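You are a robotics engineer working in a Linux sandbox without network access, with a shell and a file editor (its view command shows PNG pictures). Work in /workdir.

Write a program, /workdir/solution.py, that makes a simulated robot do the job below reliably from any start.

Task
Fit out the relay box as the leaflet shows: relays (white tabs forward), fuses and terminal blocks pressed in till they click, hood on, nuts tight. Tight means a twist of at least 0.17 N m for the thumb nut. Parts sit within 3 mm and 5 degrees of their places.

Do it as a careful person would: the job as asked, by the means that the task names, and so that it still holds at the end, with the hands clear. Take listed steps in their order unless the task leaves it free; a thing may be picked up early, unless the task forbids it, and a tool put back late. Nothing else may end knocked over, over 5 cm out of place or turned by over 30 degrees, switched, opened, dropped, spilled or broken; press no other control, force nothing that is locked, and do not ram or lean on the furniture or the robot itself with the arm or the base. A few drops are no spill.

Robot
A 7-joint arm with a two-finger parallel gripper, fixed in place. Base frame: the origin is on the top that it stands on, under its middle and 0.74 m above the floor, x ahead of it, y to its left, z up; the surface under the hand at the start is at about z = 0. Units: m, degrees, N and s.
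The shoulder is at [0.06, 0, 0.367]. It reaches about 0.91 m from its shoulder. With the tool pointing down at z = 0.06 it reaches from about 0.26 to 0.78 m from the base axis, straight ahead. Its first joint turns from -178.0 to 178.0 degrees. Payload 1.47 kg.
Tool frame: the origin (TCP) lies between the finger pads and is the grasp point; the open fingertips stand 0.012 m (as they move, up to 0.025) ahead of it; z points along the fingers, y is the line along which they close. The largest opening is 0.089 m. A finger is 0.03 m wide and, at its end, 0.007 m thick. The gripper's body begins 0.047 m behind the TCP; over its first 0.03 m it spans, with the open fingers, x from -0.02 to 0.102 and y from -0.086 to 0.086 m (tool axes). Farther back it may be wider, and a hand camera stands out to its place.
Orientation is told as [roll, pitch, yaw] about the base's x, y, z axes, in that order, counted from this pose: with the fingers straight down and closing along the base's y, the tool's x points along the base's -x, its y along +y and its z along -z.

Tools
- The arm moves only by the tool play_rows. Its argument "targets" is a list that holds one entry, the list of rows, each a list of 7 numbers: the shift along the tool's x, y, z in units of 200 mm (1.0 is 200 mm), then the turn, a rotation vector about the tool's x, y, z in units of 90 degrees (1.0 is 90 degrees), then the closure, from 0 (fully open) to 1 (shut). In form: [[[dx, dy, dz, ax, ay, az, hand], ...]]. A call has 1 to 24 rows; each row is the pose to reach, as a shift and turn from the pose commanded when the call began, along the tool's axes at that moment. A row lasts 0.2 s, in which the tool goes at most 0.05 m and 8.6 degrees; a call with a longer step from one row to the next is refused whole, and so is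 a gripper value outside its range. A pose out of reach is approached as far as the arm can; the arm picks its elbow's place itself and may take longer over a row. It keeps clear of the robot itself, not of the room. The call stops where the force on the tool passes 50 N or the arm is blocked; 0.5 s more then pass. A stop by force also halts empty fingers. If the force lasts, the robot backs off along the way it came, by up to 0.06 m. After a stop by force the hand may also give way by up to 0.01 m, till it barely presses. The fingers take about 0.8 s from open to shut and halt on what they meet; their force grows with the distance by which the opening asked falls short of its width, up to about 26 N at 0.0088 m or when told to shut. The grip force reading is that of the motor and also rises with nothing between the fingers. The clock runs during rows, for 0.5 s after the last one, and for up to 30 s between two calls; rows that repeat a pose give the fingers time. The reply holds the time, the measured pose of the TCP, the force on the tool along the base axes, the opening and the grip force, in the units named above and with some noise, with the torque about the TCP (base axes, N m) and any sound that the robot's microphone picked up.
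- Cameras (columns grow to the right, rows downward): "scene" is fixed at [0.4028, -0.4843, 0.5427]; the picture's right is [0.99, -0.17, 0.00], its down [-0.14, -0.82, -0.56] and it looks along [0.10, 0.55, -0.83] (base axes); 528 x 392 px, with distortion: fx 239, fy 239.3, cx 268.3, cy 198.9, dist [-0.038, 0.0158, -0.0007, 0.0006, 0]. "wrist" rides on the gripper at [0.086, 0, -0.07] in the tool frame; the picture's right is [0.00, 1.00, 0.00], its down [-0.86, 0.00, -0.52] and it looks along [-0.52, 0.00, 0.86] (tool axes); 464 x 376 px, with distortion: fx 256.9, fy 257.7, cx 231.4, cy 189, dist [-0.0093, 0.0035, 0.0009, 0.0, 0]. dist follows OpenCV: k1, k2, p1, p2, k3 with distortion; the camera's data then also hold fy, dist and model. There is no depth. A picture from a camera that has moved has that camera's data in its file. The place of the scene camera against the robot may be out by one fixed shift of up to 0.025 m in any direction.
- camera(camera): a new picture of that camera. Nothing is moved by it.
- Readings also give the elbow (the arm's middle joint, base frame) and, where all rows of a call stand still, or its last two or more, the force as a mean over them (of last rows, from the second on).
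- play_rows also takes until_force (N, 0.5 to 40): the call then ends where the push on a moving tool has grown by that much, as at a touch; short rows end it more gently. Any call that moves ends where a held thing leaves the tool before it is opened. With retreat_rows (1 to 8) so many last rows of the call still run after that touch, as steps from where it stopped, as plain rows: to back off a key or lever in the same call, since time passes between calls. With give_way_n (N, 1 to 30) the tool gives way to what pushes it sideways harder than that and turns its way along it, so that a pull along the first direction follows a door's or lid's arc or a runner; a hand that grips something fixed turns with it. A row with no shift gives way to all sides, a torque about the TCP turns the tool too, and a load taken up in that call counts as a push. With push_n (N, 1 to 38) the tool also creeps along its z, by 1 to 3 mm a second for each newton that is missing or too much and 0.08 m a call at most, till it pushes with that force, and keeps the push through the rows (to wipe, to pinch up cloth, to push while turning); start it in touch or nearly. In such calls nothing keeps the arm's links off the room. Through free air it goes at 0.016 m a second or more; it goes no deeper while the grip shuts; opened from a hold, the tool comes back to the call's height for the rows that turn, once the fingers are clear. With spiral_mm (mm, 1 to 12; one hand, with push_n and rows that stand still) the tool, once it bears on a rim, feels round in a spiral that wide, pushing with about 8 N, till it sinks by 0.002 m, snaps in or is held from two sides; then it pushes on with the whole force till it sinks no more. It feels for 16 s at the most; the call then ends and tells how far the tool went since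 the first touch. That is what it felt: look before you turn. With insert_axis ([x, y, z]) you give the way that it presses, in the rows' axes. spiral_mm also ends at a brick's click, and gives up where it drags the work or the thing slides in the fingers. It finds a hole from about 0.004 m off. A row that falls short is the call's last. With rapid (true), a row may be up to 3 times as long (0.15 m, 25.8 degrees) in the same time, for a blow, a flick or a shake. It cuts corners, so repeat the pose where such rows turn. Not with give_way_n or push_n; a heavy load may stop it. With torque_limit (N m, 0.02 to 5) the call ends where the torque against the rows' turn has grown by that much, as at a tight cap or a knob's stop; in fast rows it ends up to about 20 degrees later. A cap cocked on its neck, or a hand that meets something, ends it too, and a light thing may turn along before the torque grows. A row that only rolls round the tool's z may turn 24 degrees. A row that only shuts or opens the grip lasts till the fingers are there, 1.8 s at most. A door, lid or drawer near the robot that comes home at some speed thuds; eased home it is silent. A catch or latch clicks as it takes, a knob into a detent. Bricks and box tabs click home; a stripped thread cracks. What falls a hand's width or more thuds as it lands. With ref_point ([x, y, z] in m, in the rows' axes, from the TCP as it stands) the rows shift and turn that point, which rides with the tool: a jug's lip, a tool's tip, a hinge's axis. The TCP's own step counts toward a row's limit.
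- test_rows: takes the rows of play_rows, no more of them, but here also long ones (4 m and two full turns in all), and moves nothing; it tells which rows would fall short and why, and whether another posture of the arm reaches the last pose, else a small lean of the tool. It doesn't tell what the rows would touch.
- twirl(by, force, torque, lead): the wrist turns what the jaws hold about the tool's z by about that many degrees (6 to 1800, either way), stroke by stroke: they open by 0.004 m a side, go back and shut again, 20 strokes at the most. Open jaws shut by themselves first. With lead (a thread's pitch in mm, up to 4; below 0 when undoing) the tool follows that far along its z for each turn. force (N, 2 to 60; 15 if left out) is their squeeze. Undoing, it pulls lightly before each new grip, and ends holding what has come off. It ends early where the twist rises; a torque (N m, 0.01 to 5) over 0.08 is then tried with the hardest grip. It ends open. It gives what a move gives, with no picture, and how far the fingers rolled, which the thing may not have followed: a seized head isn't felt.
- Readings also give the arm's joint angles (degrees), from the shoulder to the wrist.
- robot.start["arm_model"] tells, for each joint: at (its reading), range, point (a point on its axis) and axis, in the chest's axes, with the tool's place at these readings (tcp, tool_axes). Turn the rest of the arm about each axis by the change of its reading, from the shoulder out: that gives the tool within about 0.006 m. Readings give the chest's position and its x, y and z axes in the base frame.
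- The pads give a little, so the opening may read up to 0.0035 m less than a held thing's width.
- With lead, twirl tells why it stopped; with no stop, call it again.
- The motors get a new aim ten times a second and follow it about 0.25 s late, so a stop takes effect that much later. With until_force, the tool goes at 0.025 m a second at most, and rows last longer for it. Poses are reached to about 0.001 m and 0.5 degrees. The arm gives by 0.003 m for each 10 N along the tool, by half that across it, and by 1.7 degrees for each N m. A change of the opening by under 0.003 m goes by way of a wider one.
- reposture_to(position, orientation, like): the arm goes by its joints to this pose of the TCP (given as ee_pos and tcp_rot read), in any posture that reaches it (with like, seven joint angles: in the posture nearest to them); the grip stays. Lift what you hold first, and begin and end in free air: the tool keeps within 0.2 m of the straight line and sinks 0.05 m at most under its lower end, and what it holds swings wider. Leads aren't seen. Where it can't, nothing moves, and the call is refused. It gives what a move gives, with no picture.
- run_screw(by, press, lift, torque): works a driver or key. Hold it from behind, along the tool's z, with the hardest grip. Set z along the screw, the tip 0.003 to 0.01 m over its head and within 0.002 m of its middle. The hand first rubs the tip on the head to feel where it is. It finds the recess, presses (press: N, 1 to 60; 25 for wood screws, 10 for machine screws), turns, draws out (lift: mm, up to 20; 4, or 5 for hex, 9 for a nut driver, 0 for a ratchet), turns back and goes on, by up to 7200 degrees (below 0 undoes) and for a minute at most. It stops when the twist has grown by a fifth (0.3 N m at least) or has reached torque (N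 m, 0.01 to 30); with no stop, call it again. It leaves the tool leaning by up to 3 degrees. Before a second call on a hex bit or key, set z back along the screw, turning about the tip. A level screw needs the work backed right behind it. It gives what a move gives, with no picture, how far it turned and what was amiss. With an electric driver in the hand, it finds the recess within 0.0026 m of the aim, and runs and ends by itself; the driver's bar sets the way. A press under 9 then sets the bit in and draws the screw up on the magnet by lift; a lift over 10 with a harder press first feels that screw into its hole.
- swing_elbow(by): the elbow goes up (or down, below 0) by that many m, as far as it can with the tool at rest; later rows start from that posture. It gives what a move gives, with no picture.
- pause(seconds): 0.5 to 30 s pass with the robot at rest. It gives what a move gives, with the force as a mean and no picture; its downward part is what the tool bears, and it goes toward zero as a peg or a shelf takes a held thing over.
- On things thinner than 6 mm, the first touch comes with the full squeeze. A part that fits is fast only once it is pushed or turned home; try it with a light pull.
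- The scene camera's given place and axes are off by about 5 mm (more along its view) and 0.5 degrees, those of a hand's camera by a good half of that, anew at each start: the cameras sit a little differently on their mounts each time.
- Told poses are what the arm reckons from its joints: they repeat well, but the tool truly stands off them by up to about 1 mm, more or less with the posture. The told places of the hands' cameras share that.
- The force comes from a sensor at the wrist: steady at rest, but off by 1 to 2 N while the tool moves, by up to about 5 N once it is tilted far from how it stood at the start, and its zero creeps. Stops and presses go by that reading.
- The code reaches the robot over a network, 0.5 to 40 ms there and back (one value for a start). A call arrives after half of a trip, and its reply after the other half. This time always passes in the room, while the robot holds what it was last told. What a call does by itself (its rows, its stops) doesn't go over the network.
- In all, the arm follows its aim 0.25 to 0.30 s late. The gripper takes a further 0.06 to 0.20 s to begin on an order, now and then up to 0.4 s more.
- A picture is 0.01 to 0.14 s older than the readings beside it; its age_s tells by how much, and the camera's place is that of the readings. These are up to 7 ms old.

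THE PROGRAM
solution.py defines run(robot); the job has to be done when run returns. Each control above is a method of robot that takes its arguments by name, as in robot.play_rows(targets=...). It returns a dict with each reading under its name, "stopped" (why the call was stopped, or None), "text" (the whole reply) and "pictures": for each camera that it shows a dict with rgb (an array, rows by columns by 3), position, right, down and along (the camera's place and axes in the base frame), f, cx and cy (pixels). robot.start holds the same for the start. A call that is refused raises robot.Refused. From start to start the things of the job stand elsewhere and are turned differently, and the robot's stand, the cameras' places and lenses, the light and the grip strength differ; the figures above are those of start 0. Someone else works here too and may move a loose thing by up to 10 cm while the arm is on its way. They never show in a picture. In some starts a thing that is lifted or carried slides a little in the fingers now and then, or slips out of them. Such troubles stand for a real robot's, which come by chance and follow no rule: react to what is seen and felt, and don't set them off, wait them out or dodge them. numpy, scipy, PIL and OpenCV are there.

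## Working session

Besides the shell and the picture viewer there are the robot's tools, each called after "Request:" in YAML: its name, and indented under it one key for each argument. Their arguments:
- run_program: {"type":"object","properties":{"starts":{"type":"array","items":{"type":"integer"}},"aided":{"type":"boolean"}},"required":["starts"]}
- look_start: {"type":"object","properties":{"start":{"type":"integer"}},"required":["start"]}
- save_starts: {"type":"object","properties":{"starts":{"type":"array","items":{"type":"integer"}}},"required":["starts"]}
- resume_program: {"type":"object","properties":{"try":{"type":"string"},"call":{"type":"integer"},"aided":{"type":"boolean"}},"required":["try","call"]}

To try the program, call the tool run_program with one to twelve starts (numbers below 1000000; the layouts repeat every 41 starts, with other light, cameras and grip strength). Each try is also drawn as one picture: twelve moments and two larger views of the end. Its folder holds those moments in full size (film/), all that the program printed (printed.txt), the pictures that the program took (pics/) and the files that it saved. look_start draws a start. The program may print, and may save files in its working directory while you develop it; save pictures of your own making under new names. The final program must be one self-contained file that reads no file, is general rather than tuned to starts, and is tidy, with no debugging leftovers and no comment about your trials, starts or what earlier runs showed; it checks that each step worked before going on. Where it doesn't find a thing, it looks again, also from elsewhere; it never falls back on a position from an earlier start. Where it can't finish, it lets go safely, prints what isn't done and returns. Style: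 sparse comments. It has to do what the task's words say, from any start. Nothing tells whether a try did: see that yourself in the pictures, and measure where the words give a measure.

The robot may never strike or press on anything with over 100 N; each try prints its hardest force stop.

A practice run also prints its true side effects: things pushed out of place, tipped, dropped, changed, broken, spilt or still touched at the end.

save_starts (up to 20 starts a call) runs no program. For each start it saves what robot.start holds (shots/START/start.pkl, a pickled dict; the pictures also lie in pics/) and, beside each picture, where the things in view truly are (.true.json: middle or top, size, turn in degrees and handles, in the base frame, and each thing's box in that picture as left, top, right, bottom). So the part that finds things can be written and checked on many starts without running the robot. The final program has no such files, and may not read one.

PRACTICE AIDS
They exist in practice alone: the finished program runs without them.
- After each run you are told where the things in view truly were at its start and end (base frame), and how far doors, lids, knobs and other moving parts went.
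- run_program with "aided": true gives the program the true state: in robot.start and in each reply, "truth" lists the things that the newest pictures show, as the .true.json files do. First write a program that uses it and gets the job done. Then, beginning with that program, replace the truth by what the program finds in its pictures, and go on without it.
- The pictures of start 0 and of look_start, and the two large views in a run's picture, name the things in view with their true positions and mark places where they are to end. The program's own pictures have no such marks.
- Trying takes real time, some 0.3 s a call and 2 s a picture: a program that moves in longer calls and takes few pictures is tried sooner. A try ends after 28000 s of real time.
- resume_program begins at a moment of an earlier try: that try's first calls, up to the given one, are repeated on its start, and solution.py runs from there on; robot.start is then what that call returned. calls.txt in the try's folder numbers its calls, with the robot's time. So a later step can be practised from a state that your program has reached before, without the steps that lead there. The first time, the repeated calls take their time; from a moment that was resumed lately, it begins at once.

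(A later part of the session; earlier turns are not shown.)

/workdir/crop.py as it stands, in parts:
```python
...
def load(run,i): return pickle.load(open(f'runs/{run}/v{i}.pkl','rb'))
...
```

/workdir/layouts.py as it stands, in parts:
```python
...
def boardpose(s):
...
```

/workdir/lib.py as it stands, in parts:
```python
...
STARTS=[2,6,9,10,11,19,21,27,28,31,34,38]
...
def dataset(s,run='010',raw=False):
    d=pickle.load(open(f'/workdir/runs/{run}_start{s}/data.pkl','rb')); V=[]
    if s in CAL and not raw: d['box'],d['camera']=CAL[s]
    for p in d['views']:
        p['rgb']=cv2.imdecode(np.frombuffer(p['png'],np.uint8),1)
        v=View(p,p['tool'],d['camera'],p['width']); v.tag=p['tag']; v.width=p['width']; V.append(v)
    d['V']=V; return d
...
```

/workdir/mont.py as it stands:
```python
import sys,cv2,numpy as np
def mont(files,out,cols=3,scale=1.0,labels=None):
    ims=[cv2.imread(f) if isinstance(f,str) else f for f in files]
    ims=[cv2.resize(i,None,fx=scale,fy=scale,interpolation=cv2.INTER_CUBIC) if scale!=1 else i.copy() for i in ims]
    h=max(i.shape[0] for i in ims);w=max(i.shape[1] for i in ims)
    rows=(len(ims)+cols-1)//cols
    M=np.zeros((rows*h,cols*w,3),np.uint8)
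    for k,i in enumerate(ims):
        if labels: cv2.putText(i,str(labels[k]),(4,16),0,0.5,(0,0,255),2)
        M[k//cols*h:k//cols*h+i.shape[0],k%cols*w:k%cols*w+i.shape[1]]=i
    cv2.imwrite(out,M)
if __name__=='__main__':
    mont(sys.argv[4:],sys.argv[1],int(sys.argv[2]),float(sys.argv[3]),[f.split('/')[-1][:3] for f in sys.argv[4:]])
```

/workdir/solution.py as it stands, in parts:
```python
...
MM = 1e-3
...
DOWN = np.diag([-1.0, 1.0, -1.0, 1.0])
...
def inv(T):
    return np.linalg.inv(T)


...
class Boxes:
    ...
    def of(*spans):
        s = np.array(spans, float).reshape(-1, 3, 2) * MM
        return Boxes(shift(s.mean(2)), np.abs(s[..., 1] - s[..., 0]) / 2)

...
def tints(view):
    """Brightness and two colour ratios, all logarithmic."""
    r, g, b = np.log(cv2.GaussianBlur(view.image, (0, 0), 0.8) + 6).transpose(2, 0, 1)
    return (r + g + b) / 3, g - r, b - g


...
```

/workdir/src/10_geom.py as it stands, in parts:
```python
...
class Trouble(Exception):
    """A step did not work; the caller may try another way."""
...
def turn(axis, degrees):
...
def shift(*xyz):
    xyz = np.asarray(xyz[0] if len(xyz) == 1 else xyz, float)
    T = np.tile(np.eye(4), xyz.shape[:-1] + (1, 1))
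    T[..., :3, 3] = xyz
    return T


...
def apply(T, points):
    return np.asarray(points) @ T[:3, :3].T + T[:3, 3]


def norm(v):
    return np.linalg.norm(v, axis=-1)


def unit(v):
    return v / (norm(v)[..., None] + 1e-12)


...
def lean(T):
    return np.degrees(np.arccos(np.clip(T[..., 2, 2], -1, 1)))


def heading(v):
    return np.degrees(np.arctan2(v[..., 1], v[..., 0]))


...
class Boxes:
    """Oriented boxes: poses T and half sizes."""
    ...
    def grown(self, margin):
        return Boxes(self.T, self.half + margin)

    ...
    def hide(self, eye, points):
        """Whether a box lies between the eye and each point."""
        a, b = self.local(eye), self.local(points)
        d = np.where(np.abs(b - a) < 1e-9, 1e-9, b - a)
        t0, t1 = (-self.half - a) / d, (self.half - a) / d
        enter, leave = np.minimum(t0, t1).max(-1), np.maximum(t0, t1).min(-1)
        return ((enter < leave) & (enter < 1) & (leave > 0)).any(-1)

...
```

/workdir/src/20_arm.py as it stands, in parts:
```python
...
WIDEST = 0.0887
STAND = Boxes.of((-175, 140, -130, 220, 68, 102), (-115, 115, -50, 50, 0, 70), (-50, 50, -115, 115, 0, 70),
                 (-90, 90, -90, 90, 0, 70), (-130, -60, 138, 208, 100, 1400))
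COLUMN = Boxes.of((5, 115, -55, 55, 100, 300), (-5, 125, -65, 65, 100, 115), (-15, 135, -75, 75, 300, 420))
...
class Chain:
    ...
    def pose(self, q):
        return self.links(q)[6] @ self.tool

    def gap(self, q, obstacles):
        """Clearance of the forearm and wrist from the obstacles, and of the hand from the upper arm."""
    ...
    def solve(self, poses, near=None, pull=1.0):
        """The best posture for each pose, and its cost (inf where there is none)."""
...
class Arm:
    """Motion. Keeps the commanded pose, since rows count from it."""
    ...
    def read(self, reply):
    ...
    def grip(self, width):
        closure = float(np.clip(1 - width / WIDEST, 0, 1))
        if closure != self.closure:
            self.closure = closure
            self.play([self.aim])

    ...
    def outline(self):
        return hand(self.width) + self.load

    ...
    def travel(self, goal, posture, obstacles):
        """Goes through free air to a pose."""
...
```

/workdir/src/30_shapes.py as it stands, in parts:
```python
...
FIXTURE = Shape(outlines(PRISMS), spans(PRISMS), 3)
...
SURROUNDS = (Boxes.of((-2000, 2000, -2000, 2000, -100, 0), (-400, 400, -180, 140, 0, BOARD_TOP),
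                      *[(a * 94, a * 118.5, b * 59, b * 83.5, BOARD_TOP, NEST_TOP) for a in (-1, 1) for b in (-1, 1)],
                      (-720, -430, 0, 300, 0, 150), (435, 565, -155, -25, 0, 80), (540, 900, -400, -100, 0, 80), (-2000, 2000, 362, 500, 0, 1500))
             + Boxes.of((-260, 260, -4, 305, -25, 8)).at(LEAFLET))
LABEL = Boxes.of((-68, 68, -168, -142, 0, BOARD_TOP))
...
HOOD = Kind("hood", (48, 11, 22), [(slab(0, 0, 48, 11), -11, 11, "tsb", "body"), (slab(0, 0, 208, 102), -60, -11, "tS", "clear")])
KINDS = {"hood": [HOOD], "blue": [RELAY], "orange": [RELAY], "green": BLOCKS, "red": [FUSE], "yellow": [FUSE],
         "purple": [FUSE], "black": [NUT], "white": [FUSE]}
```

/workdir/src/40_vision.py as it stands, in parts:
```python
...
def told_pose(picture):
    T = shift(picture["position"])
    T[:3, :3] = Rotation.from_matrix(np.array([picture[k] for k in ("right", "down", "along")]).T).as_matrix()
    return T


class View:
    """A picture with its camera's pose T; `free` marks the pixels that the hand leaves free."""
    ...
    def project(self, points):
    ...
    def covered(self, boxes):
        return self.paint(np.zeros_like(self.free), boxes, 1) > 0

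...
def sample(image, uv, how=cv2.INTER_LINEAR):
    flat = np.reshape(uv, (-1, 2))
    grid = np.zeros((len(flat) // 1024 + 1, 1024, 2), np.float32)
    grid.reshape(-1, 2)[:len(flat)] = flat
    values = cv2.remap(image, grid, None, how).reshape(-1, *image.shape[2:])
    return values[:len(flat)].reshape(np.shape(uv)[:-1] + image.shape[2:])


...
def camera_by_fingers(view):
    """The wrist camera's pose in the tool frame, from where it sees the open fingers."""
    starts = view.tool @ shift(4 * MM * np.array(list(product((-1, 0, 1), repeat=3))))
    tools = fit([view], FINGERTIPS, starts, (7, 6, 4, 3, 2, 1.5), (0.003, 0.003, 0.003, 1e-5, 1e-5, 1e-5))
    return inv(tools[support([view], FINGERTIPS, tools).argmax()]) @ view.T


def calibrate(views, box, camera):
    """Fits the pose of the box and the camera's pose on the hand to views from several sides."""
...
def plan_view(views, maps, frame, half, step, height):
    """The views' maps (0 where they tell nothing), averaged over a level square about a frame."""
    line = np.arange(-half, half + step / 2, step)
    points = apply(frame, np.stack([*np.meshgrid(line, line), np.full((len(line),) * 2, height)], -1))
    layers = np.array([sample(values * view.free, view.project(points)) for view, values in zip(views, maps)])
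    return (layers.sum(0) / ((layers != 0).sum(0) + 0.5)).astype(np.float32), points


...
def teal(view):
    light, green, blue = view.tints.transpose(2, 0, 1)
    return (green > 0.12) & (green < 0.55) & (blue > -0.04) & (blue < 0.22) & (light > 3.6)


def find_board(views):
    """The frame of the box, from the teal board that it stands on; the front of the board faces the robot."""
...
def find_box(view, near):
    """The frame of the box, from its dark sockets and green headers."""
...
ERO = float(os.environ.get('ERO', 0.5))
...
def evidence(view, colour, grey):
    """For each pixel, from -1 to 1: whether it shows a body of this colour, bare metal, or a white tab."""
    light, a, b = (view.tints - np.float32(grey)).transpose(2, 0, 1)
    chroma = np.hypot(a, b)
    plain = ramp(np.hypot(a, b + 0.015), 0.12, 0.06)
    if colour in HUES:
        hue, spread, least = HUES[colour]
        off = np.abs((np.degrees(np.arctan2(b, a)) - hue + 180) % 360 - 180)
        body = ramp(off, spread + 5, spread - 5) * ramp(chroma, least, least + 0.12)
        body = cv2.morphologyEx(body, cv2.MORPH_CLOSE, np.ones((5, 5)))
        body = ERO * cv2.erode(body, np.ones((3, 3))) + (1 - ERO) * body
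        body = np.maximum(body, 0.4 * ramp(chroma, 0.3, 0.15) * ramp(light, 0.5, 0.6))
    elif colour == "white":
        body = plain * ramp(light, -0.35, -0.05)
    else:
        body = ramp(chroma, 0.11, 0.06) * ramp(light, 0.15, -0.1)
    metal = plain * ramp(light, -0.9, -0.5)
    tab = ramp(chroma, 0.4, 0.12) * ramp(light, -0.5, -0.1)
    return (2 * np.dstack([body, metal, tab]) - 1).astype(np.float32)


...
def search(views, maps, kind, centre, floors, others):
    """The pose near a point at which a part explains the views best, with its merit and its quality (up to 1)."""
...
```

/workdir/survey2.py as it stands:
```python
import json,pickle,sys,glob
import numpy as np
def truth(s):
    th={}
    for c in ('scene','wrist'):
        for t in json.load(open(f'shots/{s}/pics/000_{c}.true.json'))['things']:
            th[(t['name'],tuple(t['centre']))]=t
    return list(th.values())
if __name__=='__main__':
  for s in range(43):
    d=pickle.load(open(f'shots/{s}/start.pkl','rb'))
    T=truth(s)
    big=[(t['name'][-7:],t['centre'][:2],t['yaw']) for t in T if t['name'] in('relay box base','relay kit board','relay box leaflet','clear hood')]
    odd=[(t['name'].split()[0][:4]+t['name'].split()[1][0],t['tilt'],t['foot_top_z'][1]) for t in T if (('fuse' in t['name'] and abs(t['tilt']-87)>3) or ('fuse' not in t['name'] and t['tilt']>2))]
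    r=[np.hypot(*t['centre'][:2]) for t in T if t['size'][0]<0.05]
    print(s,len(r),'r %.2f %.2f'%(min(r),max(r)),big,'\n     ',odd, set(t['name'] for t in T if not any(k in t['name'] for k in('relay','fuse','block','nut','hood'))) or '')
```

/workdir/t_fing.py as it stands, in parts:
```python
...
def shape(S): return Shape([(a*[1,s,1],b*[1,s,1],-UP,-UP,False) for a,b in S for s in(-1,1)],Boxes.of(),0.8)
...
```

```bash
cd /workdir && cat src/50_bench.py dev/collect.py lib.py t_part.py t_cal.py
```

```text
# ---------------------------------------------------------------- the bench

class Bench:
    """What is known of the things, and ways to look at them."""

    def __init__(self, robot):
        self.robot, self.arm = robot, Arm(robot)
        self.camera = inv(self.arm.pose) @ View(robot.start["pictures"]["wrist"]).told
        self.mount, self.box, self.parts, self.views = np.eye(4), None, [], []
        self.room = Boxes.of((-2000, 2000, -2000, 2000, -100, 0))

    def at(self, *mm):
        return apply(self.box, np.array(mm) * MM)

    def obstacles(self, *without):
        boxes = self.room + STAND + COLUMN
        for part in self.parts:
            if part not in without and part.pose is not None and not part.held:
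                boxes = boxes + part.kind.shape.solid.at(part.pose)
        return boxes

    def snap(self):
        picture = self.robot.camera(camera="wrist")["pictures"]["wrist"]
        return View(picture, self.mount, fingers(self.arm.width).at(self.arm.pose))

    def look(self, target, distance, elevation=70, unlike=(), along=None, without=()):
        """Takes a picture of a point, from another side than the views `unlike` if it can."""
        arm, obstacles, camera = self.arm, self.obstacles(), self.camera @ self.mount
        azimuth, down, far = np.array(list(product(range(0, 360, 20), (30, 45, 59, 75, 90, 110), (1, 1.3, 1.7)))).T
        tools = turn("z", azimuth) @ turn("y", down - 59) @ DOWN
        axes = tools[:, :3, :3] @ camera[:3, 2]
        eyes = target - axes * distance * far[:, None]
        tools[:, :3, 3] = eyes - tools[:, :3, :3] @ camera[:3, 3]
        cost = 9 * (far - 1) + (down > 90)
        cost += ((down - elevation) / 14) ** 2 if along is None else (1 - axes @ along) * 40
        for view in unlike:
            cost += 6 * np.exp(-(1 - axes @ unit(target - view.eye)) / 0.2)
            cost += 1 + tools[:, :3, 1] @ view.T[:3, 0]
        cost += 12 * self.obstacles(*without).hide(eyes, target - axes * 0.025)
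        postures, effort = arm.chain.solve(tools, arm.joints)
        cost += effort
        for i in np.argsort(cost)[:60]:
            if (cost[i] < np.inf and arm.outline().gap(tools[i], obstacles, 0.03)[0] > 0.018
                    and arm.chain.gap(postures[i], obstacles) > 0.012):
                try:
                    arm.travel(tools[i], postures[i], obstacles)
                    return self.snap()
                except Trouble:
                    if arm.stopped:
                        raise
        raise Trouble("no place to look from")

    def find_fixture(self):
        """Finds the box and calibrates the wrist camera on it."""
        arm, pictures = self.arm, self.robot.start["pictures"]
        views = [View(pictures["scene"]), View(pictures["wrist"], hand=fingers(arm.width).at(arm.pose))]
        arm.grip(WIDEST)
        for bearing in (0, 60, 120, -60, -120, 170):
            score, self.box = find_board(views)
            if score > 0.3:
                self.room = (SURROUNDS + FIXTURE.solid + Boxes.of((-420, 460, -280, 200, 0, 80))).at(self.box)
                views.append(self.look(self.at(0, 0, 30), 0.3, 80))
                score, box = find_box(views[-1], self.box)
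                if score > 0.4:
                    break
            aloft = turn("z", bearing) @ shift(0.35, 0, 0.42) @ DOWN
            arm.travel(aloft, arm.chain.solve(aloft, arm.joints)[0][0], self.obstacles())
            views.append(self.snap())
        else:
            raise Trouble("the relay box was not found")
        self.box, self.views = box, views[-1:]
        for x, elevation in ((60, 55), (60, 75), (60, 55)):
            self.views.append(self.look(self.at(x, 0, 30), 0.26, elevation, self.views))
        self.box, self.mount = calibrate(self.views, self.box, self.mount, (6, 5, 4, 3, 2, 2, 1.5))



def run(robot):
    import pickle, time, traceback
    LOG = open('log.txt', 'w')
    def P(*x): print(*x, file=LOG, flush=True)
    data = []; truth = {}
    b = Bench(robot); arm = b.arm
    tag = ['fix']
    def snap():
        o = robot.camera(camera="wrist"); p = o["pictures"]["wrist"]
        for t in o.get('truth') or []: truth[(t['name'], tuple(t['centre']))] = t
        data.append(dict({k: v for k, v in p.items() if k != 'rgb'}, png=cv2.imencode('.png', p['rgb'])[1].tobytes(), tool=arm.pose.copy(), aim=arm.aim.copy(), width=arm.width, tag=tag[0], joints=arm.joints))
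        P(len(data) - 1, tag[0], arm.reply['time_s'], arm.joints.round(), round(time.process_time(), 1))
        return View(p, b.mount, fingers(arm.width).at(arm.pose))
    b.snap = snap
    for t in robot.start['truth']: truth[(t['name'], tuple(t['centre']))] = t
    try:
        b.find_fixture()
        P('box', b.box[:3, 3], heading(b.box[:3, 0]), offset(np.eye(4), b.mount) * 1e3, [round(support([v], FIXTURE, b.box)[0], 2) for v in b.views])
        b.room = (SURROUNDS + FIXTURE.solid + Boxes.of((-420, 460, -280, 200, 0, 80))).at(b.box)
        tag[0] = 'survey'
        pts = [(-260, 60), (-260, -150), (0, -190), (270, -170), (290, 60)]
        if inv(b.box)[0, 3] > 0: pts = pts[::-1]
        for x, y in pts:
            b.look(b.at(x, y, 10), 0.34, 80)
        tag[0] = 'leaflet'
        L = b.box @ LEAFLET
        b.look(apply(L, [0.15, 0.075, 0]), 0.25, along=-L[:3, 2])
        things = [t for t in truth.values() if 'size' in t and (t['size'][0] < 0.05 or 'hood' in t['name'])]
        b.room = (SURROUNDS + FIXTURE.solid).at(b.box)
        for t in things:
            s = np.array(t['size']) * 500
            b.room = b.room + Boxes.of((-s[0], s[0], -s[1], s[1], -s[2], s[2])).at(shift(t['centre']) @ turn('z', t['yaw']))
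        things.sort(key=lambda t: apply(inv(b.box), t['centre'])[0])
        for t in things:
            tag[0] = (t['name'], tuple(t['centre']))
            d = 0.25 if 'hood' in t['name'] else 0.17
            try:
                v = b.look(np.array(t['centre']), d, 70)
                b.look(np.array(t['centre']), d, 48, [v])
            except Trouble as e:
                P('trouble', e); print('trouble', t['name'], e)
    except Exception:
        P(traceback.format_exc()); print(traceback.format_exc()[-300:])
    pickle.dump(dict(views=data, truth=list(truth.values()), box=b.box, mount=b.mount, camera=b.camera, model=robot.start['arm_model']), open('data.pkl', 'wb'))
import glob as _g
for _f in sorted(_g.glob('/workdir/src/[0-8]*.py')):
    exec(compile(open(_f).read(),_f,'exec'))
import pickle,time,sys,json
from mont import mont
np.set_printoptions(precision=2,suppress=True,linewidth=200)
def dots(v,shape,T,s=3,c=None,r=None,extra=None):
    k,i=shape.visible(apply(inv(T),v.eye)[None]); uv=v.project(apply(T,shape.points[i]))
    c=uv.mean(0) if c is None else np.array(c); r=np.abs(uv-c).max(0)+8 if r is None else np.array(r)
    M=np.array([[s,0,-(c[0]-r[0])*s],[0,s,-(c[1]-r[1])*s]],float)
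    o=cv2.warpAffine(np.clip(v.image,0,255).astype(np.uint8)[:,:,::-1],M,(int(2*r[0]*s),int(2*r[1]*s)),flags=cv2.INTER_CUBIC)
    for q in (uv-c+r)*s: cv2.circle(o,(int(q[0]*16),int(q[1]*16)),12,(255,0,255),-1,cv2.LINE_AA,4)
    return o
STARTS=[2,6,9,10,11,19,21,27,28,31,34,38]
import os
CAL=pickle.load(open('/workdir/cal3.pkl','rb')) if os.path.exists('/workdir/cal3.pkl') else {}
def dataset(s,run='010',raw=False):
    d=pickle.load(open(f'/workdir/runs/{run}_start{s}/data.pkl','rb')); V=[]
    if s in CAL and not raw: d['box'],d['camera']=CAL[s]
    for p in d['views']:
        p['rgb']=cv2.imdecode(np.frombuffer(p['png'],np.uint8),1)
        v=View(p,p['tool'],d['camera'],p['width']); v.tag=p['tag']; v.width=p['width']; V.append(v)
    d['V']=V; return d
def cut(v,X,r=36,s=1.6):
    c=v.project(np.array(X)); M=np.array([[s,0,-(c[0]-r)*s],[0,s,-(c[1]-r)*s]],float)
    return cv2.warpAffine(np.clip(v.image,0,255).astype(np.uint8)[:,:,::-1],M,(int(2*r*s),int(2*r*s)),flags=cv2.INTER_CUBIC)[::-1,::-1].copy()
from lib import *
from multiprocessing import Pool
cv2.setNumThreads(1)
def colour_of(n): return 'green' if 'block' in n else 'black' if 'nut' in n else 'hood' if 'hood' in n else n.split()[0]
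def grey_of(V,box):
    board=SURROUNDS[1:2].at(box)
    return np.median(np.concatenate([v.tints[teal(v)&v.covered(board)] for v in V]),0)-[0,.22,.06]
def one(s):
    d=dataset(s); box=d['box']; V=d['V']; grey=grey_of(V[:9],box); room=(SURROUNDS+FIXTURE.solid).at(box); out=[]
    C=[v for v in V if isinstance(v.tag,tuple)]
    for tag in dict.fromkeys(v.tag for v in C):
        vs=[v for v in C if v.tag==tag]; col=colour_of(tag[0]); t=[t for t in d['truth'] if (t['name'],tuple(t['centre']))==tag][0]
        maps=[evidence(v,col,grey) for v in vs]
        if col in('white','black'):
            for v,m in zip(vs,maps): m[v.covered((FIXTURE.solid+LABEL+SURROUNDS[2:]).grown(MM).at(box))]=0
        c=np.array(tag[1])+np.random.default_rng(s).normal(size=3)*.002+[0,0,.024 if col=='hood' else 0]; t0=time.time()
        R=[(search(vs,maps,k,c,(SURROUNDS[:2]+FIXTURE.solid[:1]).at(box),room),k) for k in KINDS[col]]; (T,merit,q),k=max(R,key=lambda r:r[0][1])
        P=apply(T,k.corners); L=apply(inv(level(T,0)),P)
        e=((P.max(0)+P.min(0))/2-tag[1])*1e3
        im=np.vstack([dots(v,k.shape,T,1.5,v.project(T[:3,3]),(36,36))[::-1,::-1] for v in vs])
        out.append((s,tag[0],k.name,merit,q,lean(T),t['tilt'],e,time.time()-t0,im))
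    return out
if __name__=='__main__':
    S=[int(a) for a in sys.argv[1:]] or STARTS
    R=sum(Pool(2).map(one,S),[]); pickle.dump(R,open('parts.pkl','wb'))
    W=dict(three=3,four=4,five=5,six=6); bad=[]
    for r in R:
        s,n,k,m,q,l,tl,e,t,im=r
        if abs(l-tl)>4 or norm(e)>4 or q<.4 or ('block' in n and W[n.split('-')[0]]!=k): print(len(bad),s,n[:12],k,'m%.2f q%.2f lean %.0f/%d'%(m,q,l,tl),e.round(1)); bad.append(im)
    print(len(R),'time',np.mean([r[8] for r in R]),'q',np.percentile([r[4] for r in R],[5,25,50]),'tilt err',np.median([abs(r[5]-r[6]) for r in R]))
    if bad: mont(bad,'v/m.png',14,1,list(range(len(bad))))
from lib import *
out={}
for s in STARTS:
    d=dataset(s,raw=True); t=time.time()
    cam=camera_by_fingers(d['V'][0]); V=[View(p,p['tool'],cam) for p in d['views']]
    sc,b=find_box(V[0],level(d['box'],0)@shift(.02,-.02,0)@turn('z',2))
    b4,m4=calibrate(V[:4],b,cam); b9,m9=calibrate(V[:9],b4,m4); t=time.time()-t
    for v in V: v.T=v.tool@m9
    W=[v for v in V if len(v.edges(FIXTURE,b9[None],2)[0])>150]
    bA,mA=calibrate(W,b9,m9)
    j=np.array([v.eye-(v.tool@mA)[:3,3] for v in W])*1e3
    print(s,round(sc,2),*[(offset(mA,m)*1e3).round(1) for m in (m4,m9)],*[(offset(bA,b)*1e3).round(1)[[0,1,2,5]] for b in (b9,)],(bA[:3,3]*1e3).round(1),heading(b9[:3,0]).round(2),j.std(0),round(t,1))
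    out[s]=(b9,m9)
pickle.dump(out,open('cal3.pkl','wb'))
```

View /workdir/start0/pics/000_scene.png

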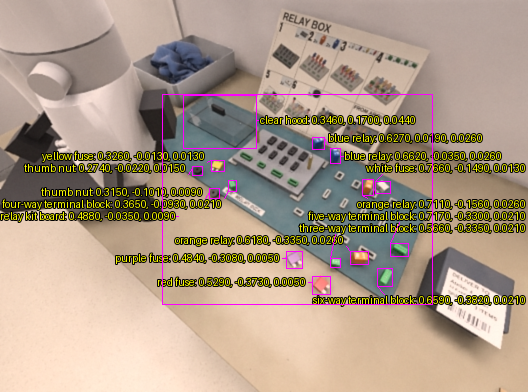

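```bash
cd /workdir && cat mont.py layouts.py && python - <<'E'
import json,glob
d=json.load(open(glob.glob('shots/0/pics/*scene*.true.json')[0]))
for t in (d if isinstance(d,list) else d.get('things',d)): print(t)
E
```

```text
import sys,cv2,numpy as np
def mont(files,out,cols=3,scale=1.0,labels=None):
    ims=[cv2.imread(f) if isinstance(f,str) else f for f in files]
    ims=[cv2.resize(i,None,fx=scale,fy=scale,interpolation=cv2.INTER_CUBIC) if scale!=1 else i.copy() for i in ims]
    h=max(i.shape[0] for i in ims);w=max(i.shape[1] for i in ims)
    rows=(len(ims)+cols-1)//cols
    M=np.zeros((rows*h,cols*w,3),np.uint8)
    for k,i in enumerate(ims):
        if labels: cv2.putText(i,str(labels[k]),(4,16),0,0.5,(0,0,255),2)
        M[k//cols*h:k//cols*h+i.shape[0],k%cols*w:k%cols*w+i.shape[1]]=i
    cv2.imwrite(out,M)
if __name__=='__main__':
    mont(sys.argv[4:],sys.argv[1],int(sys.argv[2]),float(sys.argv[3]),[f.split('/')[-1][:3] for f in sys.argv[4:]])
from survey2 import truth
from vis0 import *
def boardpose(s):
    for ss in (s%41,s%41+41):
        try: T=truth(ss)
        except FileNotFoundError: continue
        for nm,off in (('relay kit board',0),('relay box base',0.02),('relay box leaflet',0.268)):
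            for t in T:
                if t['name']==nm:
                    R=rz(t['yaw']); return R,np.array([*t['centre'][:2],0])-R@[0,off,0],nm
    man={6:(180,.38,-.32),13:(180,.38,-.32),22:(0,.32,.32)}
    if s%41 in man:
        a,x,y=man[s%41]; return rz(a),np.array([x,y,0]),'man'
if __name__=='__main__':
    allp=[]
    for s in range(41):
        b=boardpose(s)
        if b is None: print(s,None); continue
        R,B,nm=b
        d=pickle.load(open(f'shots/{s}/start.pkl','rb'))
        T=truth(s)
        P=np.array([R.T@(np.array(t['centre'])-B) for t in T if t['size'][0]<0.05]); allp.append(P)
        rs=[np.hypot(t['centre'][0]-0.06,t['centre'][1]) for t in T if t['size'][0]<0.05]
        h=[t for t in T if 'hood' in t['name']][0]
        print(s,'yaw',round(np.degrees(np.arctan2(R[1,0],R[0,0]))),'robot',np.round(-R.T@B,2)[:2],'x %.2f %.2f y %.2f %.2f'%(P[:,0].min(),P[:,0].max(),P[:,1].min(),P[:,1].max()),'rs %.2f %.2f'%(min(rs),max(rs)),'hood',np.round(R.T@(np.array(h['centre'])-B),2)[:2],'cam',np.round(R.T@(d['pictures']['scene']['position']-B),2),'tcp',np.round(R.T@(np.array(d['ee_pos'])-B),2))
{'name': 'clear hood', 'centre': [0.346, 0.17, 0.044], 'size': [0.208, 0.102, 0.071], 'yaw': -45.0, 'tilt': 0, 'foot_top_z': [0.008, 0.079], 'box': [183, 95, 256, 148]}
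{'name': 'blue relay', 'centre': [0.662, -0.035, 0.026], 'size': [0.016, 0.028, 0.036], 'yaw': 177.0, 'tilt': 0, 'foot_top_z': [0.008, 0.044], 'box': [330, 148, 340, 163]}
{'name': 'orange relay', 'centre': [0.618, -0.335, 0.026], 'size': [0.016, 0.028, 0.036], 'yaw': -103.0, 'tilt': 0, 'foot_top_z': [0.008, 0.044], 'box': [350, 251, 368, 264]}
{'name': 'orange relay', 'centre': [0.711, -0.156, 0.026], 'size': [0.016, 0.028, 0.036], 'yaw': -33.0, 'tilt': 0, 'foot_top_z': [0.008, 0.044], 'box': [362, 179, 373, 195]}
{'name': 'blue relay', 'centre': [0.627, 0.019, 0.026], 'size': [0.016, 0.028, 0.036], 'yaw': 101.0, 'tilt': 0, 'foot_top_z': [0.008, 0.044], 'box': [312, 137, 324, 149]}
{'name': 'red fuse', 'centre': [0.529, -0.373, 0.005], 'size': [0.012, 0.028, 0.03], 'yaw': 128.0, 'tilt': 87, 'foot_top_z': [-0.001, 0.012], 'box': [312, 276, 330, 294]}
{'name': 'yellow fuse', 'centre': [0.326, -0.013, 0.013], 'size': [0.012, 0.028, 0.03], 'yaw': 62.0, 'tilt': 87, 'foot_top_z': [0.007, 0.02], 'box': [211, 160, 224, 171]}
{'name': 'purple fuse', 'centre': [0.484, -0.308, 0.005], 'size': [0.012, 0.028, 0.03], 'yaw': 109.0, 'tilt': 87, 'foot_top_z': [-0.001, 0.012], 'box': [286, 251, 302, 268]}
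{'name': 'white fuse', 'centre': [0.766, -0.149, 0.013], 'size': [0.012, 0.028, 0.03], 'yaw': -156.0, 'tilt': 87, 'foot_top_z': [0.007, 0.02], 'box': [375, 181, 390, 193]}
{'name': 'six-way terminal block', 'centre': [0.659, -0.382, 0.021], 'size': [0.032, 0.013, 0.025], 'yaw': 41.0, 'tilt': 0, 'foot_top_z': [0.008, 0.033], 'box': [377, 268, 392, 286]}
{'name': 'three-way terminal block', 'centre': [0.566, -0.335, 0.021], 'size': [0.017, 0.013, 0.025], 'yaw': 160.0, 'tilt': 0, 'foot_top_z': [0.008, 0.033], 'box': [330, 258, 340, 267]}
{'name': 'five-way terminal block', 'centre': [0.717, -0.33, 0.021], 'size': [0.027, 0.013, 0.025], 'yaw': 133.0, 'tilt': 0, 'foot_top_z': [0.008, 0.033], 'box': [390, 243, 408, 256]}
{'name': 'four-way terminal block', 'centre': [0.365, -0.093, 0.021], 'size': [0.022, 0.013, 0.025], 'yaw': 103.0, 'tilt': 0, 'foot_top_z': [0.008, 0.033], 'box': [228, 180, 236, 191]}
{'name': 'thumb nut', 'centre': [0.315, -0.101, 0.009], 'size': [0.025, 0.025, 0.014], 'yaw': -64.0, 'tilt': 16, 'foot_top_z': [-0.002, 0.02], 'box': [209, 188, 219, 198]}
{'name': 'thumb nut', 'centre': [0.274, -0.022, 0.015], 'size': [0.025, 0.025, 0.014], 'yaw': 48.0, 'tilt': 0, 'foot_top_z': [0.008, 0.022], 'box': [192, 166, 202, 175]}
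{'name': 'relay kit board', 'centre': [0.488, -0.035, 0.009], 'size': [0.8, 0.32, 0.017], 'yaw': -45.0, 'tilt': 0, 'foot_top_z': [0.0, 0.017], 'box': [162, 94, 432, 304]}
```

```bash
cd /workdir && cat survey2.py && cat > t_tilts.py <<'E'
from layouts import *
from collections import Counter,defaultdict
C=defaultdict(list)
for s in range(41):
    T=truth(s); R,B,_=boardpose(s)
    for t in T:
        if t['size'][0]<0.05 or 'hood' in t['name']:
            k='block' if 'block' in t['name'] else t['name'].split()[-1]
            C[k].append((t['tilt'],s,t['foot_top_z']))
for k,v in C.items():
    print(k,len(v),sorted(Counter(a for a,_,_ in v).items()))
    print('   ',[(a,s,int(z[0]*1000),int(z[1]*1000)) for a,s,z in v if a not in(0,1,86,87,88) or (k!='fuse' and a>1) or (k=='fuse' and a<2)])
E
python t_tilts.py
```

```text
import json,pickle,sys,glob
import numpy as np
def truth(s):
    th={}
    for c in ('scene','wrist'):
        for t in json.load(open(f'shots/{s}/pics/000_{c}.true.json'))['things']:
            th[(t['name'],tuple(t['centre']))]=t
    return list(th.values())
if __name__=='__main__':
  for s in range(43):
    d=pickle.load(open(f'shots/{s}/start.pkl','rb'))
    T=truth(s)
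    big=[(t['name'][-7:],t['centre'][:2],t['yaw']) for t in T if t['name'] in('relay box base','relay kit board','relay box leaflet','clear hood')]
    odd=[(t['name'].split()[0][:4]+t['name'].split()[1][0],t['tilt'],t['foot_top_z'][1]) for t in T if (('fuse' in t['name'] and abs(t['tilt']-87)>3) or ('fuse' not in t['name'] and t['tilt']>2))]
    r=[np.hypot(*t['centre'][:2]) for t in T if t['size'][0]<0.05]
    print(s,len(r),'r %.2f %.2f'%(min(r),max(r)),big,'\n     ',odd, set(t['name'] for t in T if not any(k in t['name'] for k in('relay','fuse','block','nut','hood'))) or '')Traceback (most recent call last):
  File "/workdir/t_tilts.py", line 5, in <module>
    T=truth(s); R,B,_=boardpose(s)
                ^^^^^
TypeError: cannot unpack non-iterable NoneType object
```

```bash
cd /workdir && sed -i 's/; R,B,_=boardpose(s)//' t_tilts.py && python t_tilts.py
```

```text
hood 41 [(0, 41)]
    []
relay 164 [(0, 139), (3, 6), (6, 1), (56, 1), (59, 1), (90, 15), (93, 1)]
    [(90, 1, 8, 33), (90, 3, 0, 16), (90, 3, 8, 24), (3, 4, 8, 45), (6, 5, 7, 46), (90, 10, 0, 16), (56, 11, -4, 39), (3, 11, 8, 45), (3, 15, 8, 45), (93, 16, 0, 30), (3, 17, 8, 45), (3, 17, 8, 45), (90, 20, 0, 16), (59, 21, 4, 37), (90, 28, 0, 28), (90, 30, 8, 29), (90, 31, 0, 28), (90, 32, 0, 28), (90, 32, 0, 16), (3, 33, 8, 45), (90, 34, 8, 24), (90, 36, 0, 28), (90, 37, 8, 24), (90, 39, 0, 28), (90, 40, 0, 28)]
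fuse 164 [(3, 1), (64, 3), (71, 2), (78, 1), (82, 1), (85, 1), (86, 3), (87, 142), (89, 1), (95, 1), (97, 3), (98, 1), (100, 3), (109, 1)]
    [(109, 2, 0, 21), (97, 4, 0, 24), (97, 6, 8, 23), (71, 7, -4, 23), (95, 8, 0, 20), (64, 9, -4, 20), (64, 13, -4, 20), (71, 14, -4, 25), (85, 15, -2, 20), (97, 15, 0, 16), (82, 19, -2, 25), (64, 19, -4, 20), (98, 21, 0, 20), (3, 21, 8, 39), (100, 24, 8, 25), (78, 27, -3, 20), (100, 33, 8, 25), (100, 35, 8, 25), (89, 40, -1, 21)]
block 164 [(0, 148), (2, 1), (3, 1), (6, 1), (90, 13)]
    [(90, 2, 0, 13), (90, 5, 0, 13), (90, 7, 0, 17), (90, 10, 0, 13), (90, 10, 8, 25), (90, 12, 0, 27), (3, 14, 8, 34), (90, 15, 0, 13), (90, 17, 0, 13), (90, 20, 8, 21), (90, 27, 0, 13), (2, 33, 8, 34), (6, 33, 8, 34), (90, 34, 0, 13), (90, 38, 0, 13), (90, 40, 0, 13)]
nut 81 [(0, 72), (14, 1), (16, 3), (44, 2), (49, 1), (52, 1), (90, 1)]
    [(16, 0, -2, 20), (49, 6, -4, 27), (44, 9, -3, 25), (16, 12, -2, 20), (16, 19, -3, 20), (44, 27, -4, 26), (90, 28, -2, 27), (52, 31, -7, 30), (14, 34, -2, 19)]
```

```bash
cd /workdir && python - <<'E'
import re
s=open('src/40_vision.py').read()
s=s.replace("import os\nERO = float(os.environ.get('ERO', 0.5))\n","").replace("        body = ERO * cv2.erode(body, np.ones((3, 3))) + (1 - ERO) * body\n","")
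open('src/40_vision.py','w').write(s)
E
python - <<'E'
exec(open('/workdir/lib.py').read())
d=dataset(9); V=d['V']
mont([np.clip(v.image,0,255).astype(np.uint8)[:,:,::-1] for v in V[:9]],'v/m.png',3,0.9,list(range(9)))
print(d['model']['range'])
E
```

```text
[[-175.0, 175.0], [-116.0, 118.0], [-175.0, 175.0], [-3.0, 181.0], [-175.0, 175.0], [-95.0, 178.0], [-175.0, 175.0]]
```

View /workdir/v/m.png

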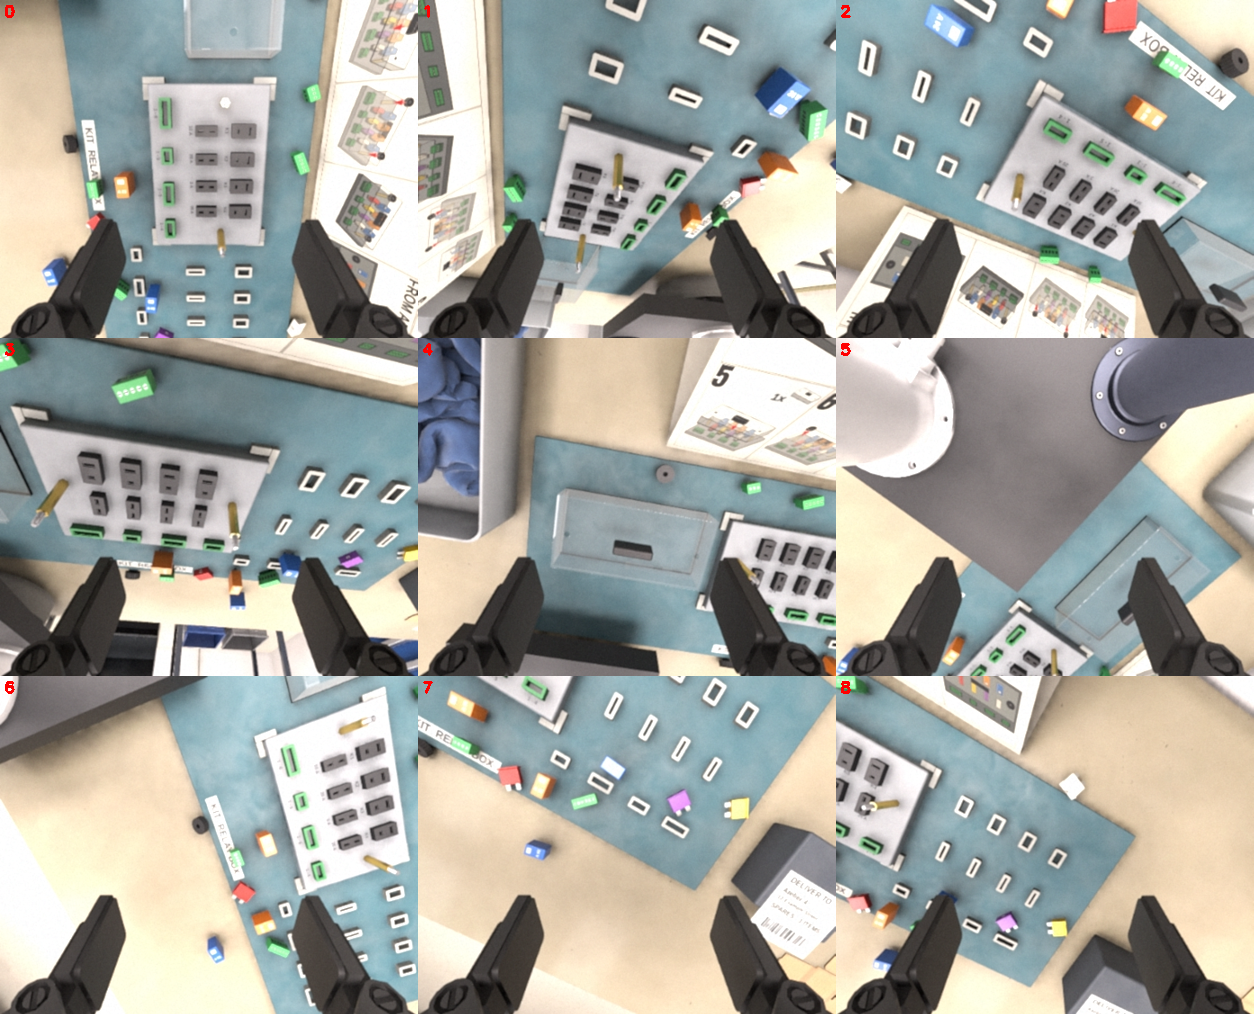

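```bash
cd /workdir && cat > src/50_bench.py <<'E'
# ---------------------------------------------------------------- the bench

STOCK = {"hood": 1, "blue": 2, "orange": 2, "green": 4, "red": 1, "yellow": 1, "purple": 1, "black": 2, "white": 1}
SURVEY = ((-260, 60), (-240, -150), (0, -190), (270, -170), (290, 60))
FLOORS = SURROUNDS[:2] + FIXTURE.solid[:1]
CLUTTER = SURROUNDS[6:]
PALE = FIXTURE.solid + LABEL + SURROUNDS[2:6]
LOOKALIKES = {"white": PALE, "black": PALE, "hood": FIXTURE.solid[1:], "green": FIXTURE.solid[9:13],
              "yellow": FIXTURE.solid[-4:], "orange": FIXTURE.solid[-4:]}


class Part:
    """`pose` is None while the part is held or lost; `last` is where it was last known to be."""

    def __init__(self, colour):
        self.colour, self.kind = colour, KINDS[colour][0]
        self.pose = self.last = self.seat = None
        self.doubt, self.merits = 0, {}

    def __str__(self):
        return f"{self.colour} {self.kind.name}"

    def put(self, pose, doubt=0.0):
        self.pose, self.last, self.doubt = pose, pose[:3, 3], doubt

    def solid(self):
        return self.kind.shape.solid.at(self.pose).grown(self.doubt)


class Bench:
    """What is known of the things, and ways to look at them."""

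    def __init__(self, robot):
        self.robot, self.arm = robot, Arm(robot)
        self.camera = inv(self.arm.pose) @ told_pose(robot.start["pictures"]["wrist"])
        self.parts = [Part(colour) for colour, count in STOCK.items() for _ in range(count)]
        self.box = self.grey = None
        self.room = SURROUNDS[:1]

    def at(self, *mm):
        return apply(self.box, np.array(mm) * MM)

    def obstacles(self, *without):
        placed = [part.solid() for part in self.parts if part.pose is not None and part not in without]
        return sum(placed, self.room + STAND + COLUMN)

    def snap(self):
        reply = self.robot.camera(camera="wrist")
        return View(reply["pictures"]["wrist"], self.arm.pose, self.camera, self.arm.width)

    def look(self, target, distance, elevation=70, unlike=(), without=()):
        """Takes a picture of a point, from another side than the views `unlike` if it can."""
        arm, obstacles, camera = self.arm, self.obstacles(), self.camera
        azimuth, down, far = np.array(list(product(range(0, 360, 20), (20, 32, 45, 59, 75, 90), (1, 1.3, 1.7, 2.2)))).T
        tools = turn("z", azimuth) @ turn("y", down - 59) @ DOWN
        axes = tools[:, :3, :3] @ camera[:3, 2]
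        eyes = target - axes * distance * far[:, None]
        tools[:, :3, 3] = eyes - tools[:, :3, :3] @ camera[:3, 3]
        cost = 9 * (far - 1) + ((down - elevation) / 14) ** 2
        for view in unlike:
            cost += 6 * np.exp(-(1 - axes @ unit(target - view.eye)) / 0.2)
        for aside in ((0, 0, 0), (0.012, 0, 0), (-0.012, 0, 0), (0, 0.012, 0), (0, -0.012, 0)):
            cost += 6 * self.obstacles(*without).hide(eyes, target + aside - axes * 0.02)
        postures, effort = arm.chain.solve(tools, arm.joints)
        cost += effort
        for i in np.argsort(cost)[:120]:
            if (cost[i] < np.inf and arm.outline().gap(tools[i], obstacles, 0.03)[0] > 0.018
                    and arm.chain.gap(postures[i], obstacles) > 0.012):
                try:
                    arm.travel(tools[i], postures[i], obstacles)
                    return self.snap()
                except Trouble:
                    if arm.stopped:
                        raise
        raise Trouble("no place to look from")

    def find_fixture(self):
        """Finds the box, calibrates the wrist camera on it and takes stock of the parts."""
        arm, pictures = self.arm, self.robot.start["pictures"]
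        views = [View(pictures["scene"]), View(pictures["wrist"], arm.pose, self.camera, arm.width)]
        arm.grip(WIDEST)
        for bearing in (0, 60, 120, -60, -120, 170):
            score, self.box = find_board(views)
            if score > 0.3:
                self.room = (SURROUNDS + Boxes.of((-420, 460, -280, 200, 0, 90))).at(self.box)
                view = self.look(self.at(0, 0, 90), 0.24, 80)
                self.camera = camera_by_fingers(view)
                view.T = view.tool @ self.camera
                score, box = find_box(view, self.box)
                if score > 0.4:
                    break
                views.append(view)
            aloft = turn("z", bearing) @ shift(0.35, 0, 0.42) @ DOWN
            arm.travel(aloft, arm.chain.solve(aloft, arm.joints)[0][0], self.obstacles())
            views.append(self.snap())
        else:
            raise Trouble("the relay box was not found")
        self.box, views = box, [view]
        self.room = (SURROUNDS + FIXTURE.solid + Boxes.of((-420, 460, -280, 200, 0, 45))).at(self.box)
        self.room += Boxes.of((-400, -100, -180, 140, 0, 85)).at(self.box)
        for elevation in (55, 75, 55):
            views.append(self.look(self.at(60, 0, 65), 0.23, elevation, views))
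        self.box, self.camera = calibrate(views, self.box, self.camera)
        views += self.survey(80)
        self.box, self.camera = calibrate(views, self.box, self.camera)
        self.take_stock(views)

    def take_stock(self, views):
        board = SURROUNDS[1:2].at(self.box)
        self.grey = np.median(np.concatenate([v.tints[teal(v) & v.covered(board)] for v in views]), 0) - [0, 0.22, 0.06]
        self.room = (SURROUNDS + FIXTURE.solid).at(self.box)
        self.spot(views)

    def survey(self, elevation, spots=SURVEY):
        spots = sorted(spots, key=lambda p: heading(self.at(*p, 0) - self.arm.chain.points[0]))
        if norm(self.at(*spots[0], 0) - self.arm.pose[:3, 3]) > norm(self.at(*spots[-1], 0) - self.arm.pose[:3, 3]):
            spots.reverse()
        return [self.look(self.at(*p, 20), 0.33, elevation) for p in spots]

    def maps(self, views, part):
        """The evidence for a part, blank wherever something else is known to be."""
        known = CLUTTER + LOOKALIKES.get(part.colour, Boxes.of())
        known = known.at(self.box).grown(1.5 * MM) + STAND + COLUMN
        for other in self.parts:
            if other is not part and other.pose is not None:
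                solid = other.solid().grown(1.5 * MM)
                known += solid[:1] if other.kind is HOOD and part.colour in HUES else solid
        return [evidence(view, part.colour, self.grey) * ~view.covered(known)[..., None] for view in views]

    def locate(self, part, views, centre):
        """Seeks a part about a point; gives the quality, kind and pose, and the merit of each kind."""
        maps, floors, others = self.maps(views, part), FLOORS.at(self.box), self.obstacles(part)
        taken = [other.kind for other in self.parts if other.seat is not None and other.colour == "green"]
        found = {kind: search(views, maps, kind, centre, floors, others) for kind in KINDS[part.colour] if kind not in taken}
        kind = max(found, key=lambda kind: found[kind][1])
        return found[kind][2], kind, found[kind][0], {kind: merit for kind, (_, merit, _) in found.items()}

    def spot(self, views, parts=None):
        """Seeks the lost parts in the views."""
        for part in parts or self.parts:
            if part.pose is not None:
                continue
            maps = [values[..., 0] for values in self.maps(views, part)]
            plans = [plan_view(views, maps, self.box @ shift(0.05, -0.08, 0), 0.48, 0.003, height * MM)
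                     for height in ((75,) if part.kind is HOOD else (8, 18, 32))]
            score = np.array([cv2.GaussianBlur(plan, (0, 0), 1.3) for plan, _ in plans]).ravel()
            points = np.array([points for _, points in plans]).reshape(-1, 3)
            x, y, _ = apply(inv(self.box), points).T / MM
            score[(y < -420) | (y > 230)] = 0
            best = 0.25, None, None, None
            for _ in range(5):
                if score.max() < 0.15 or best[0] > 0.45:
                    break
                centre = points[score.argmax()]
                score[norm((points - centre)[:, :2]) < 0.025] = 0
                near = [(norm(view.eye - centre), n) for n, (view, values) in enumerate(zip(views, maps))
                        if sample(cv2.blur(values * view.free, (5, 5)), view.project(centre)) > 0]
                if near:
                    found = self.locate(part, [views[n] for _, n in sorted(near)[:3]], centre)
                    best = max(best, found, key=lambda found: found[0])
            if best[1] is not None:
                part.kind = best[1]
                part.put(best[2], 3 * MM)
                part.quality = best[0]


E
cat > t_spot.py <<'E'
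from lib import *
from multiprocessing import Pool
cv2.setNumThreads(1)
def colour_of(n): return 'green' if 'block' in n else 'black' if 'nut' in n else 'hood' if 'hood' in n else n.split()[0]
def bench(d):
    b=Bench.__new__(Bench); b.parts=[Part(c) for c,n in STOCK.items() for _ in range(n)]; b.box=d['box']; b.camera=d['camera']; return b
def one(s):
    d=dataset(s); b=bench(d); t0=time.time(); b.take_stock(d['V'][:9]); t0=time.time()-t0
    T=[t for t in d['truth'] if 'size' in t and (t['size'][0]<.05 or 'hood' in t['name'])]; out=f'{s} {t0:.0f}s '
    Q=[]
    for p in b.parts:
        if p.pose is None: out+=f'| {p} LOST '; continue
        P=apply(p.pose,p.kind.corners); c=(P.max(0)+P.min(0))/2
        t=min((t for t in T if colour_of(t['name'])==p.colour),key=lambda t:norm(c-t['centre']))
        e=norm(c-t['centre'])*1e3; Q.append(p.quality)
        if e>6 or abs(lean(p.pose)-t['tilt'])>15 or p.quality<.4: out+=f"| {p} q{p.quality:.2f} e{e:.0f} lean {lean(p.pose):.0f}/{t['tilt']} {(apply(inv(b.box),c)*1e3).round()} "
    return out+f' minq {min(Q):.2f}'
if __name__=='__main__':
    for o in Pool(2).map(one,[int(a) for a in sys.argv[1:]] or STARTS): print(o)
E
export OMP_NUM_THREADS=1 OPENBLAS_NUM_THREADS=1; time python t_spot.py
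```

```text
2 28s  minq 0.49
6 31s | hood hood q0.55 e591 lean 0/0 [ 172. -392.   36.] | black nut q0.51 e287 lean 90/49 [-194. -453.   13.]  minq 0.51
9 30s | blue relay q0.50 e198 lean 0/0 [ 157. -433.   18.] | orange relay q0.38 e0 lean 0/0 [ 134. -149.   26.] | black nut q0.52 e383 lean 0/44 [ 240. -455.    7.] | white fuse q0.55 e637 lean 0/64 [  31. -428.   15.]  minq 0.38
10 29s  minq 0.58
11 29s | hood hood q0.66 e590 lean 0/0 [ 207. -354.   35.] | black nut q0.57 e116 lean 90/0 [-286. -191.   13.]  minq 0.55
19 28s  minq 0.41
21 27s | hood hood q0.56 e420 lean 0/0 [  -1. -316.   36.]  minq 0.56
27 30s  minq 0.46
28 29s  minq 0.56
31 31s  minq 0.50
34 28s  minq 0.47
38 26s | black nut q0.56 e427 lean 180/0 [ 263. -458.    7.]  minq 0.56
real	2m57.006s
user	5m43.619s
sys	0m2.887s
```

```bash
cd /workdir && cat > t_plan.py <<'E'
from lib import *
ims=[]
for s in [6,9,11,21,38,2]:
    d=dataset(s); V=d['V']
    x,y=np.meshgrid(np.arange(-.6,.7,.002),np.arange(.3,-.6,-.002)); P=apply(d['box'],np.stack([x,y,0*x],-1))
    L=[]
    for v in V:
        uv=v.project(P); f=sample(v.free*(~v.covered(STAND+COLUMN)).astype(np.uint8),uv,cv2.INTER_NEAREST)>0
        L.append(np.where(f[...,None],sample(v.image,uv),np.nan).astype(np.float16))
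    im=np.nan_to_num(np.nanmedian(np.array(L,np.float32),0)).clip(0,255).astype(np.uint8)[:,:,::-1].copy()
    for yy in (-.3,-.4): im[int((.3-yy)/.002),::4]=(0,0,255)
    ims.append(im)
mont(ims,'v/m.png',3,.7,[6,9,11,21,38,2])
E
python t_plan.py 2>/dev/null
```

```text
(no output)
```

View /workdir/v/m.png

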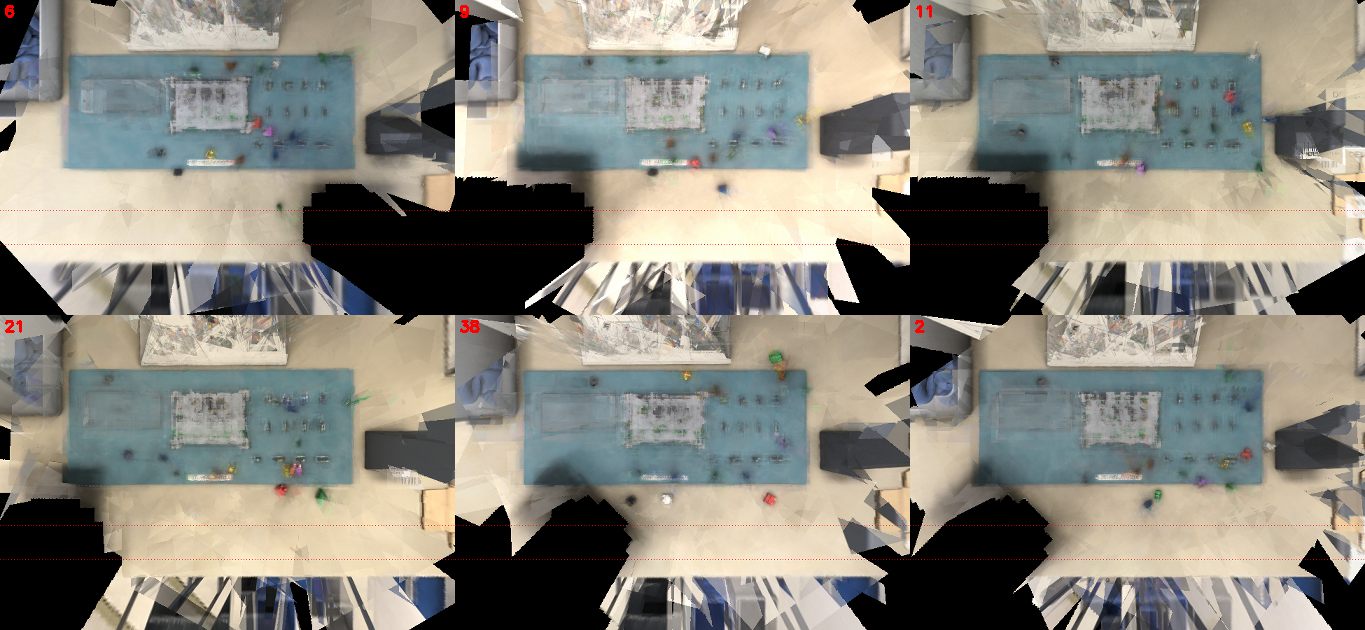

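```bash
cd /workdir && python - <<'E'
s=open('src/50_bench.py').read()
s=s.replace("CLUTTER = SURROUNDS[6:]","CLUTTER = SURROUNDS[6:] + Boxes.of((-3000, 3000, -3000, -435, -1, 0))")
s=s.replace("""            score = np.array([cv2.GaussianBlur(plan, (0, 0), 1.3) for plan, _ in plans]).ravel()
""","""            score = np.array([cv2.GaussianBlur(plan, (0, 0), 1.3) - np.maximum(cv2.blur(plan, (27, 27)) + 0.4, 0)
                              for plan, _ in plans]).ravel()
""")
s=s.replace("""            x, y, _ = apply(inv(self.box), points).T / MM
            score[(y < -420) | (y > 230)] = 0
""","")
open('src/50_bench.py','w').write(s)
E
export OMP_NUM_THREADS=1 OPENBLAS_NUM_THREADS=1; time python t_spot.py
```

```text
2 28s  minq 0.49
6 31s | black nut q0.36 e3 lean 140/0 [-139. -135.   19.]  minq 0.36
9 32s | orange relay q0.38 e0 lean 0/0 [ 134. -149.   26.]  minq 0.38
10 30s  minq 0.58
11 30s  minq 0.47
19 27s  minq 0.41
21 26s  minq 0.47
27 29s  minq 0.46
28 28s  minq 0.56
31 29s  minq 0.50
34 27s  minq 0.47
38 25s  minq 0.57
real	2m55.232s
user	5m39.641s
sys	0m3.290s
```

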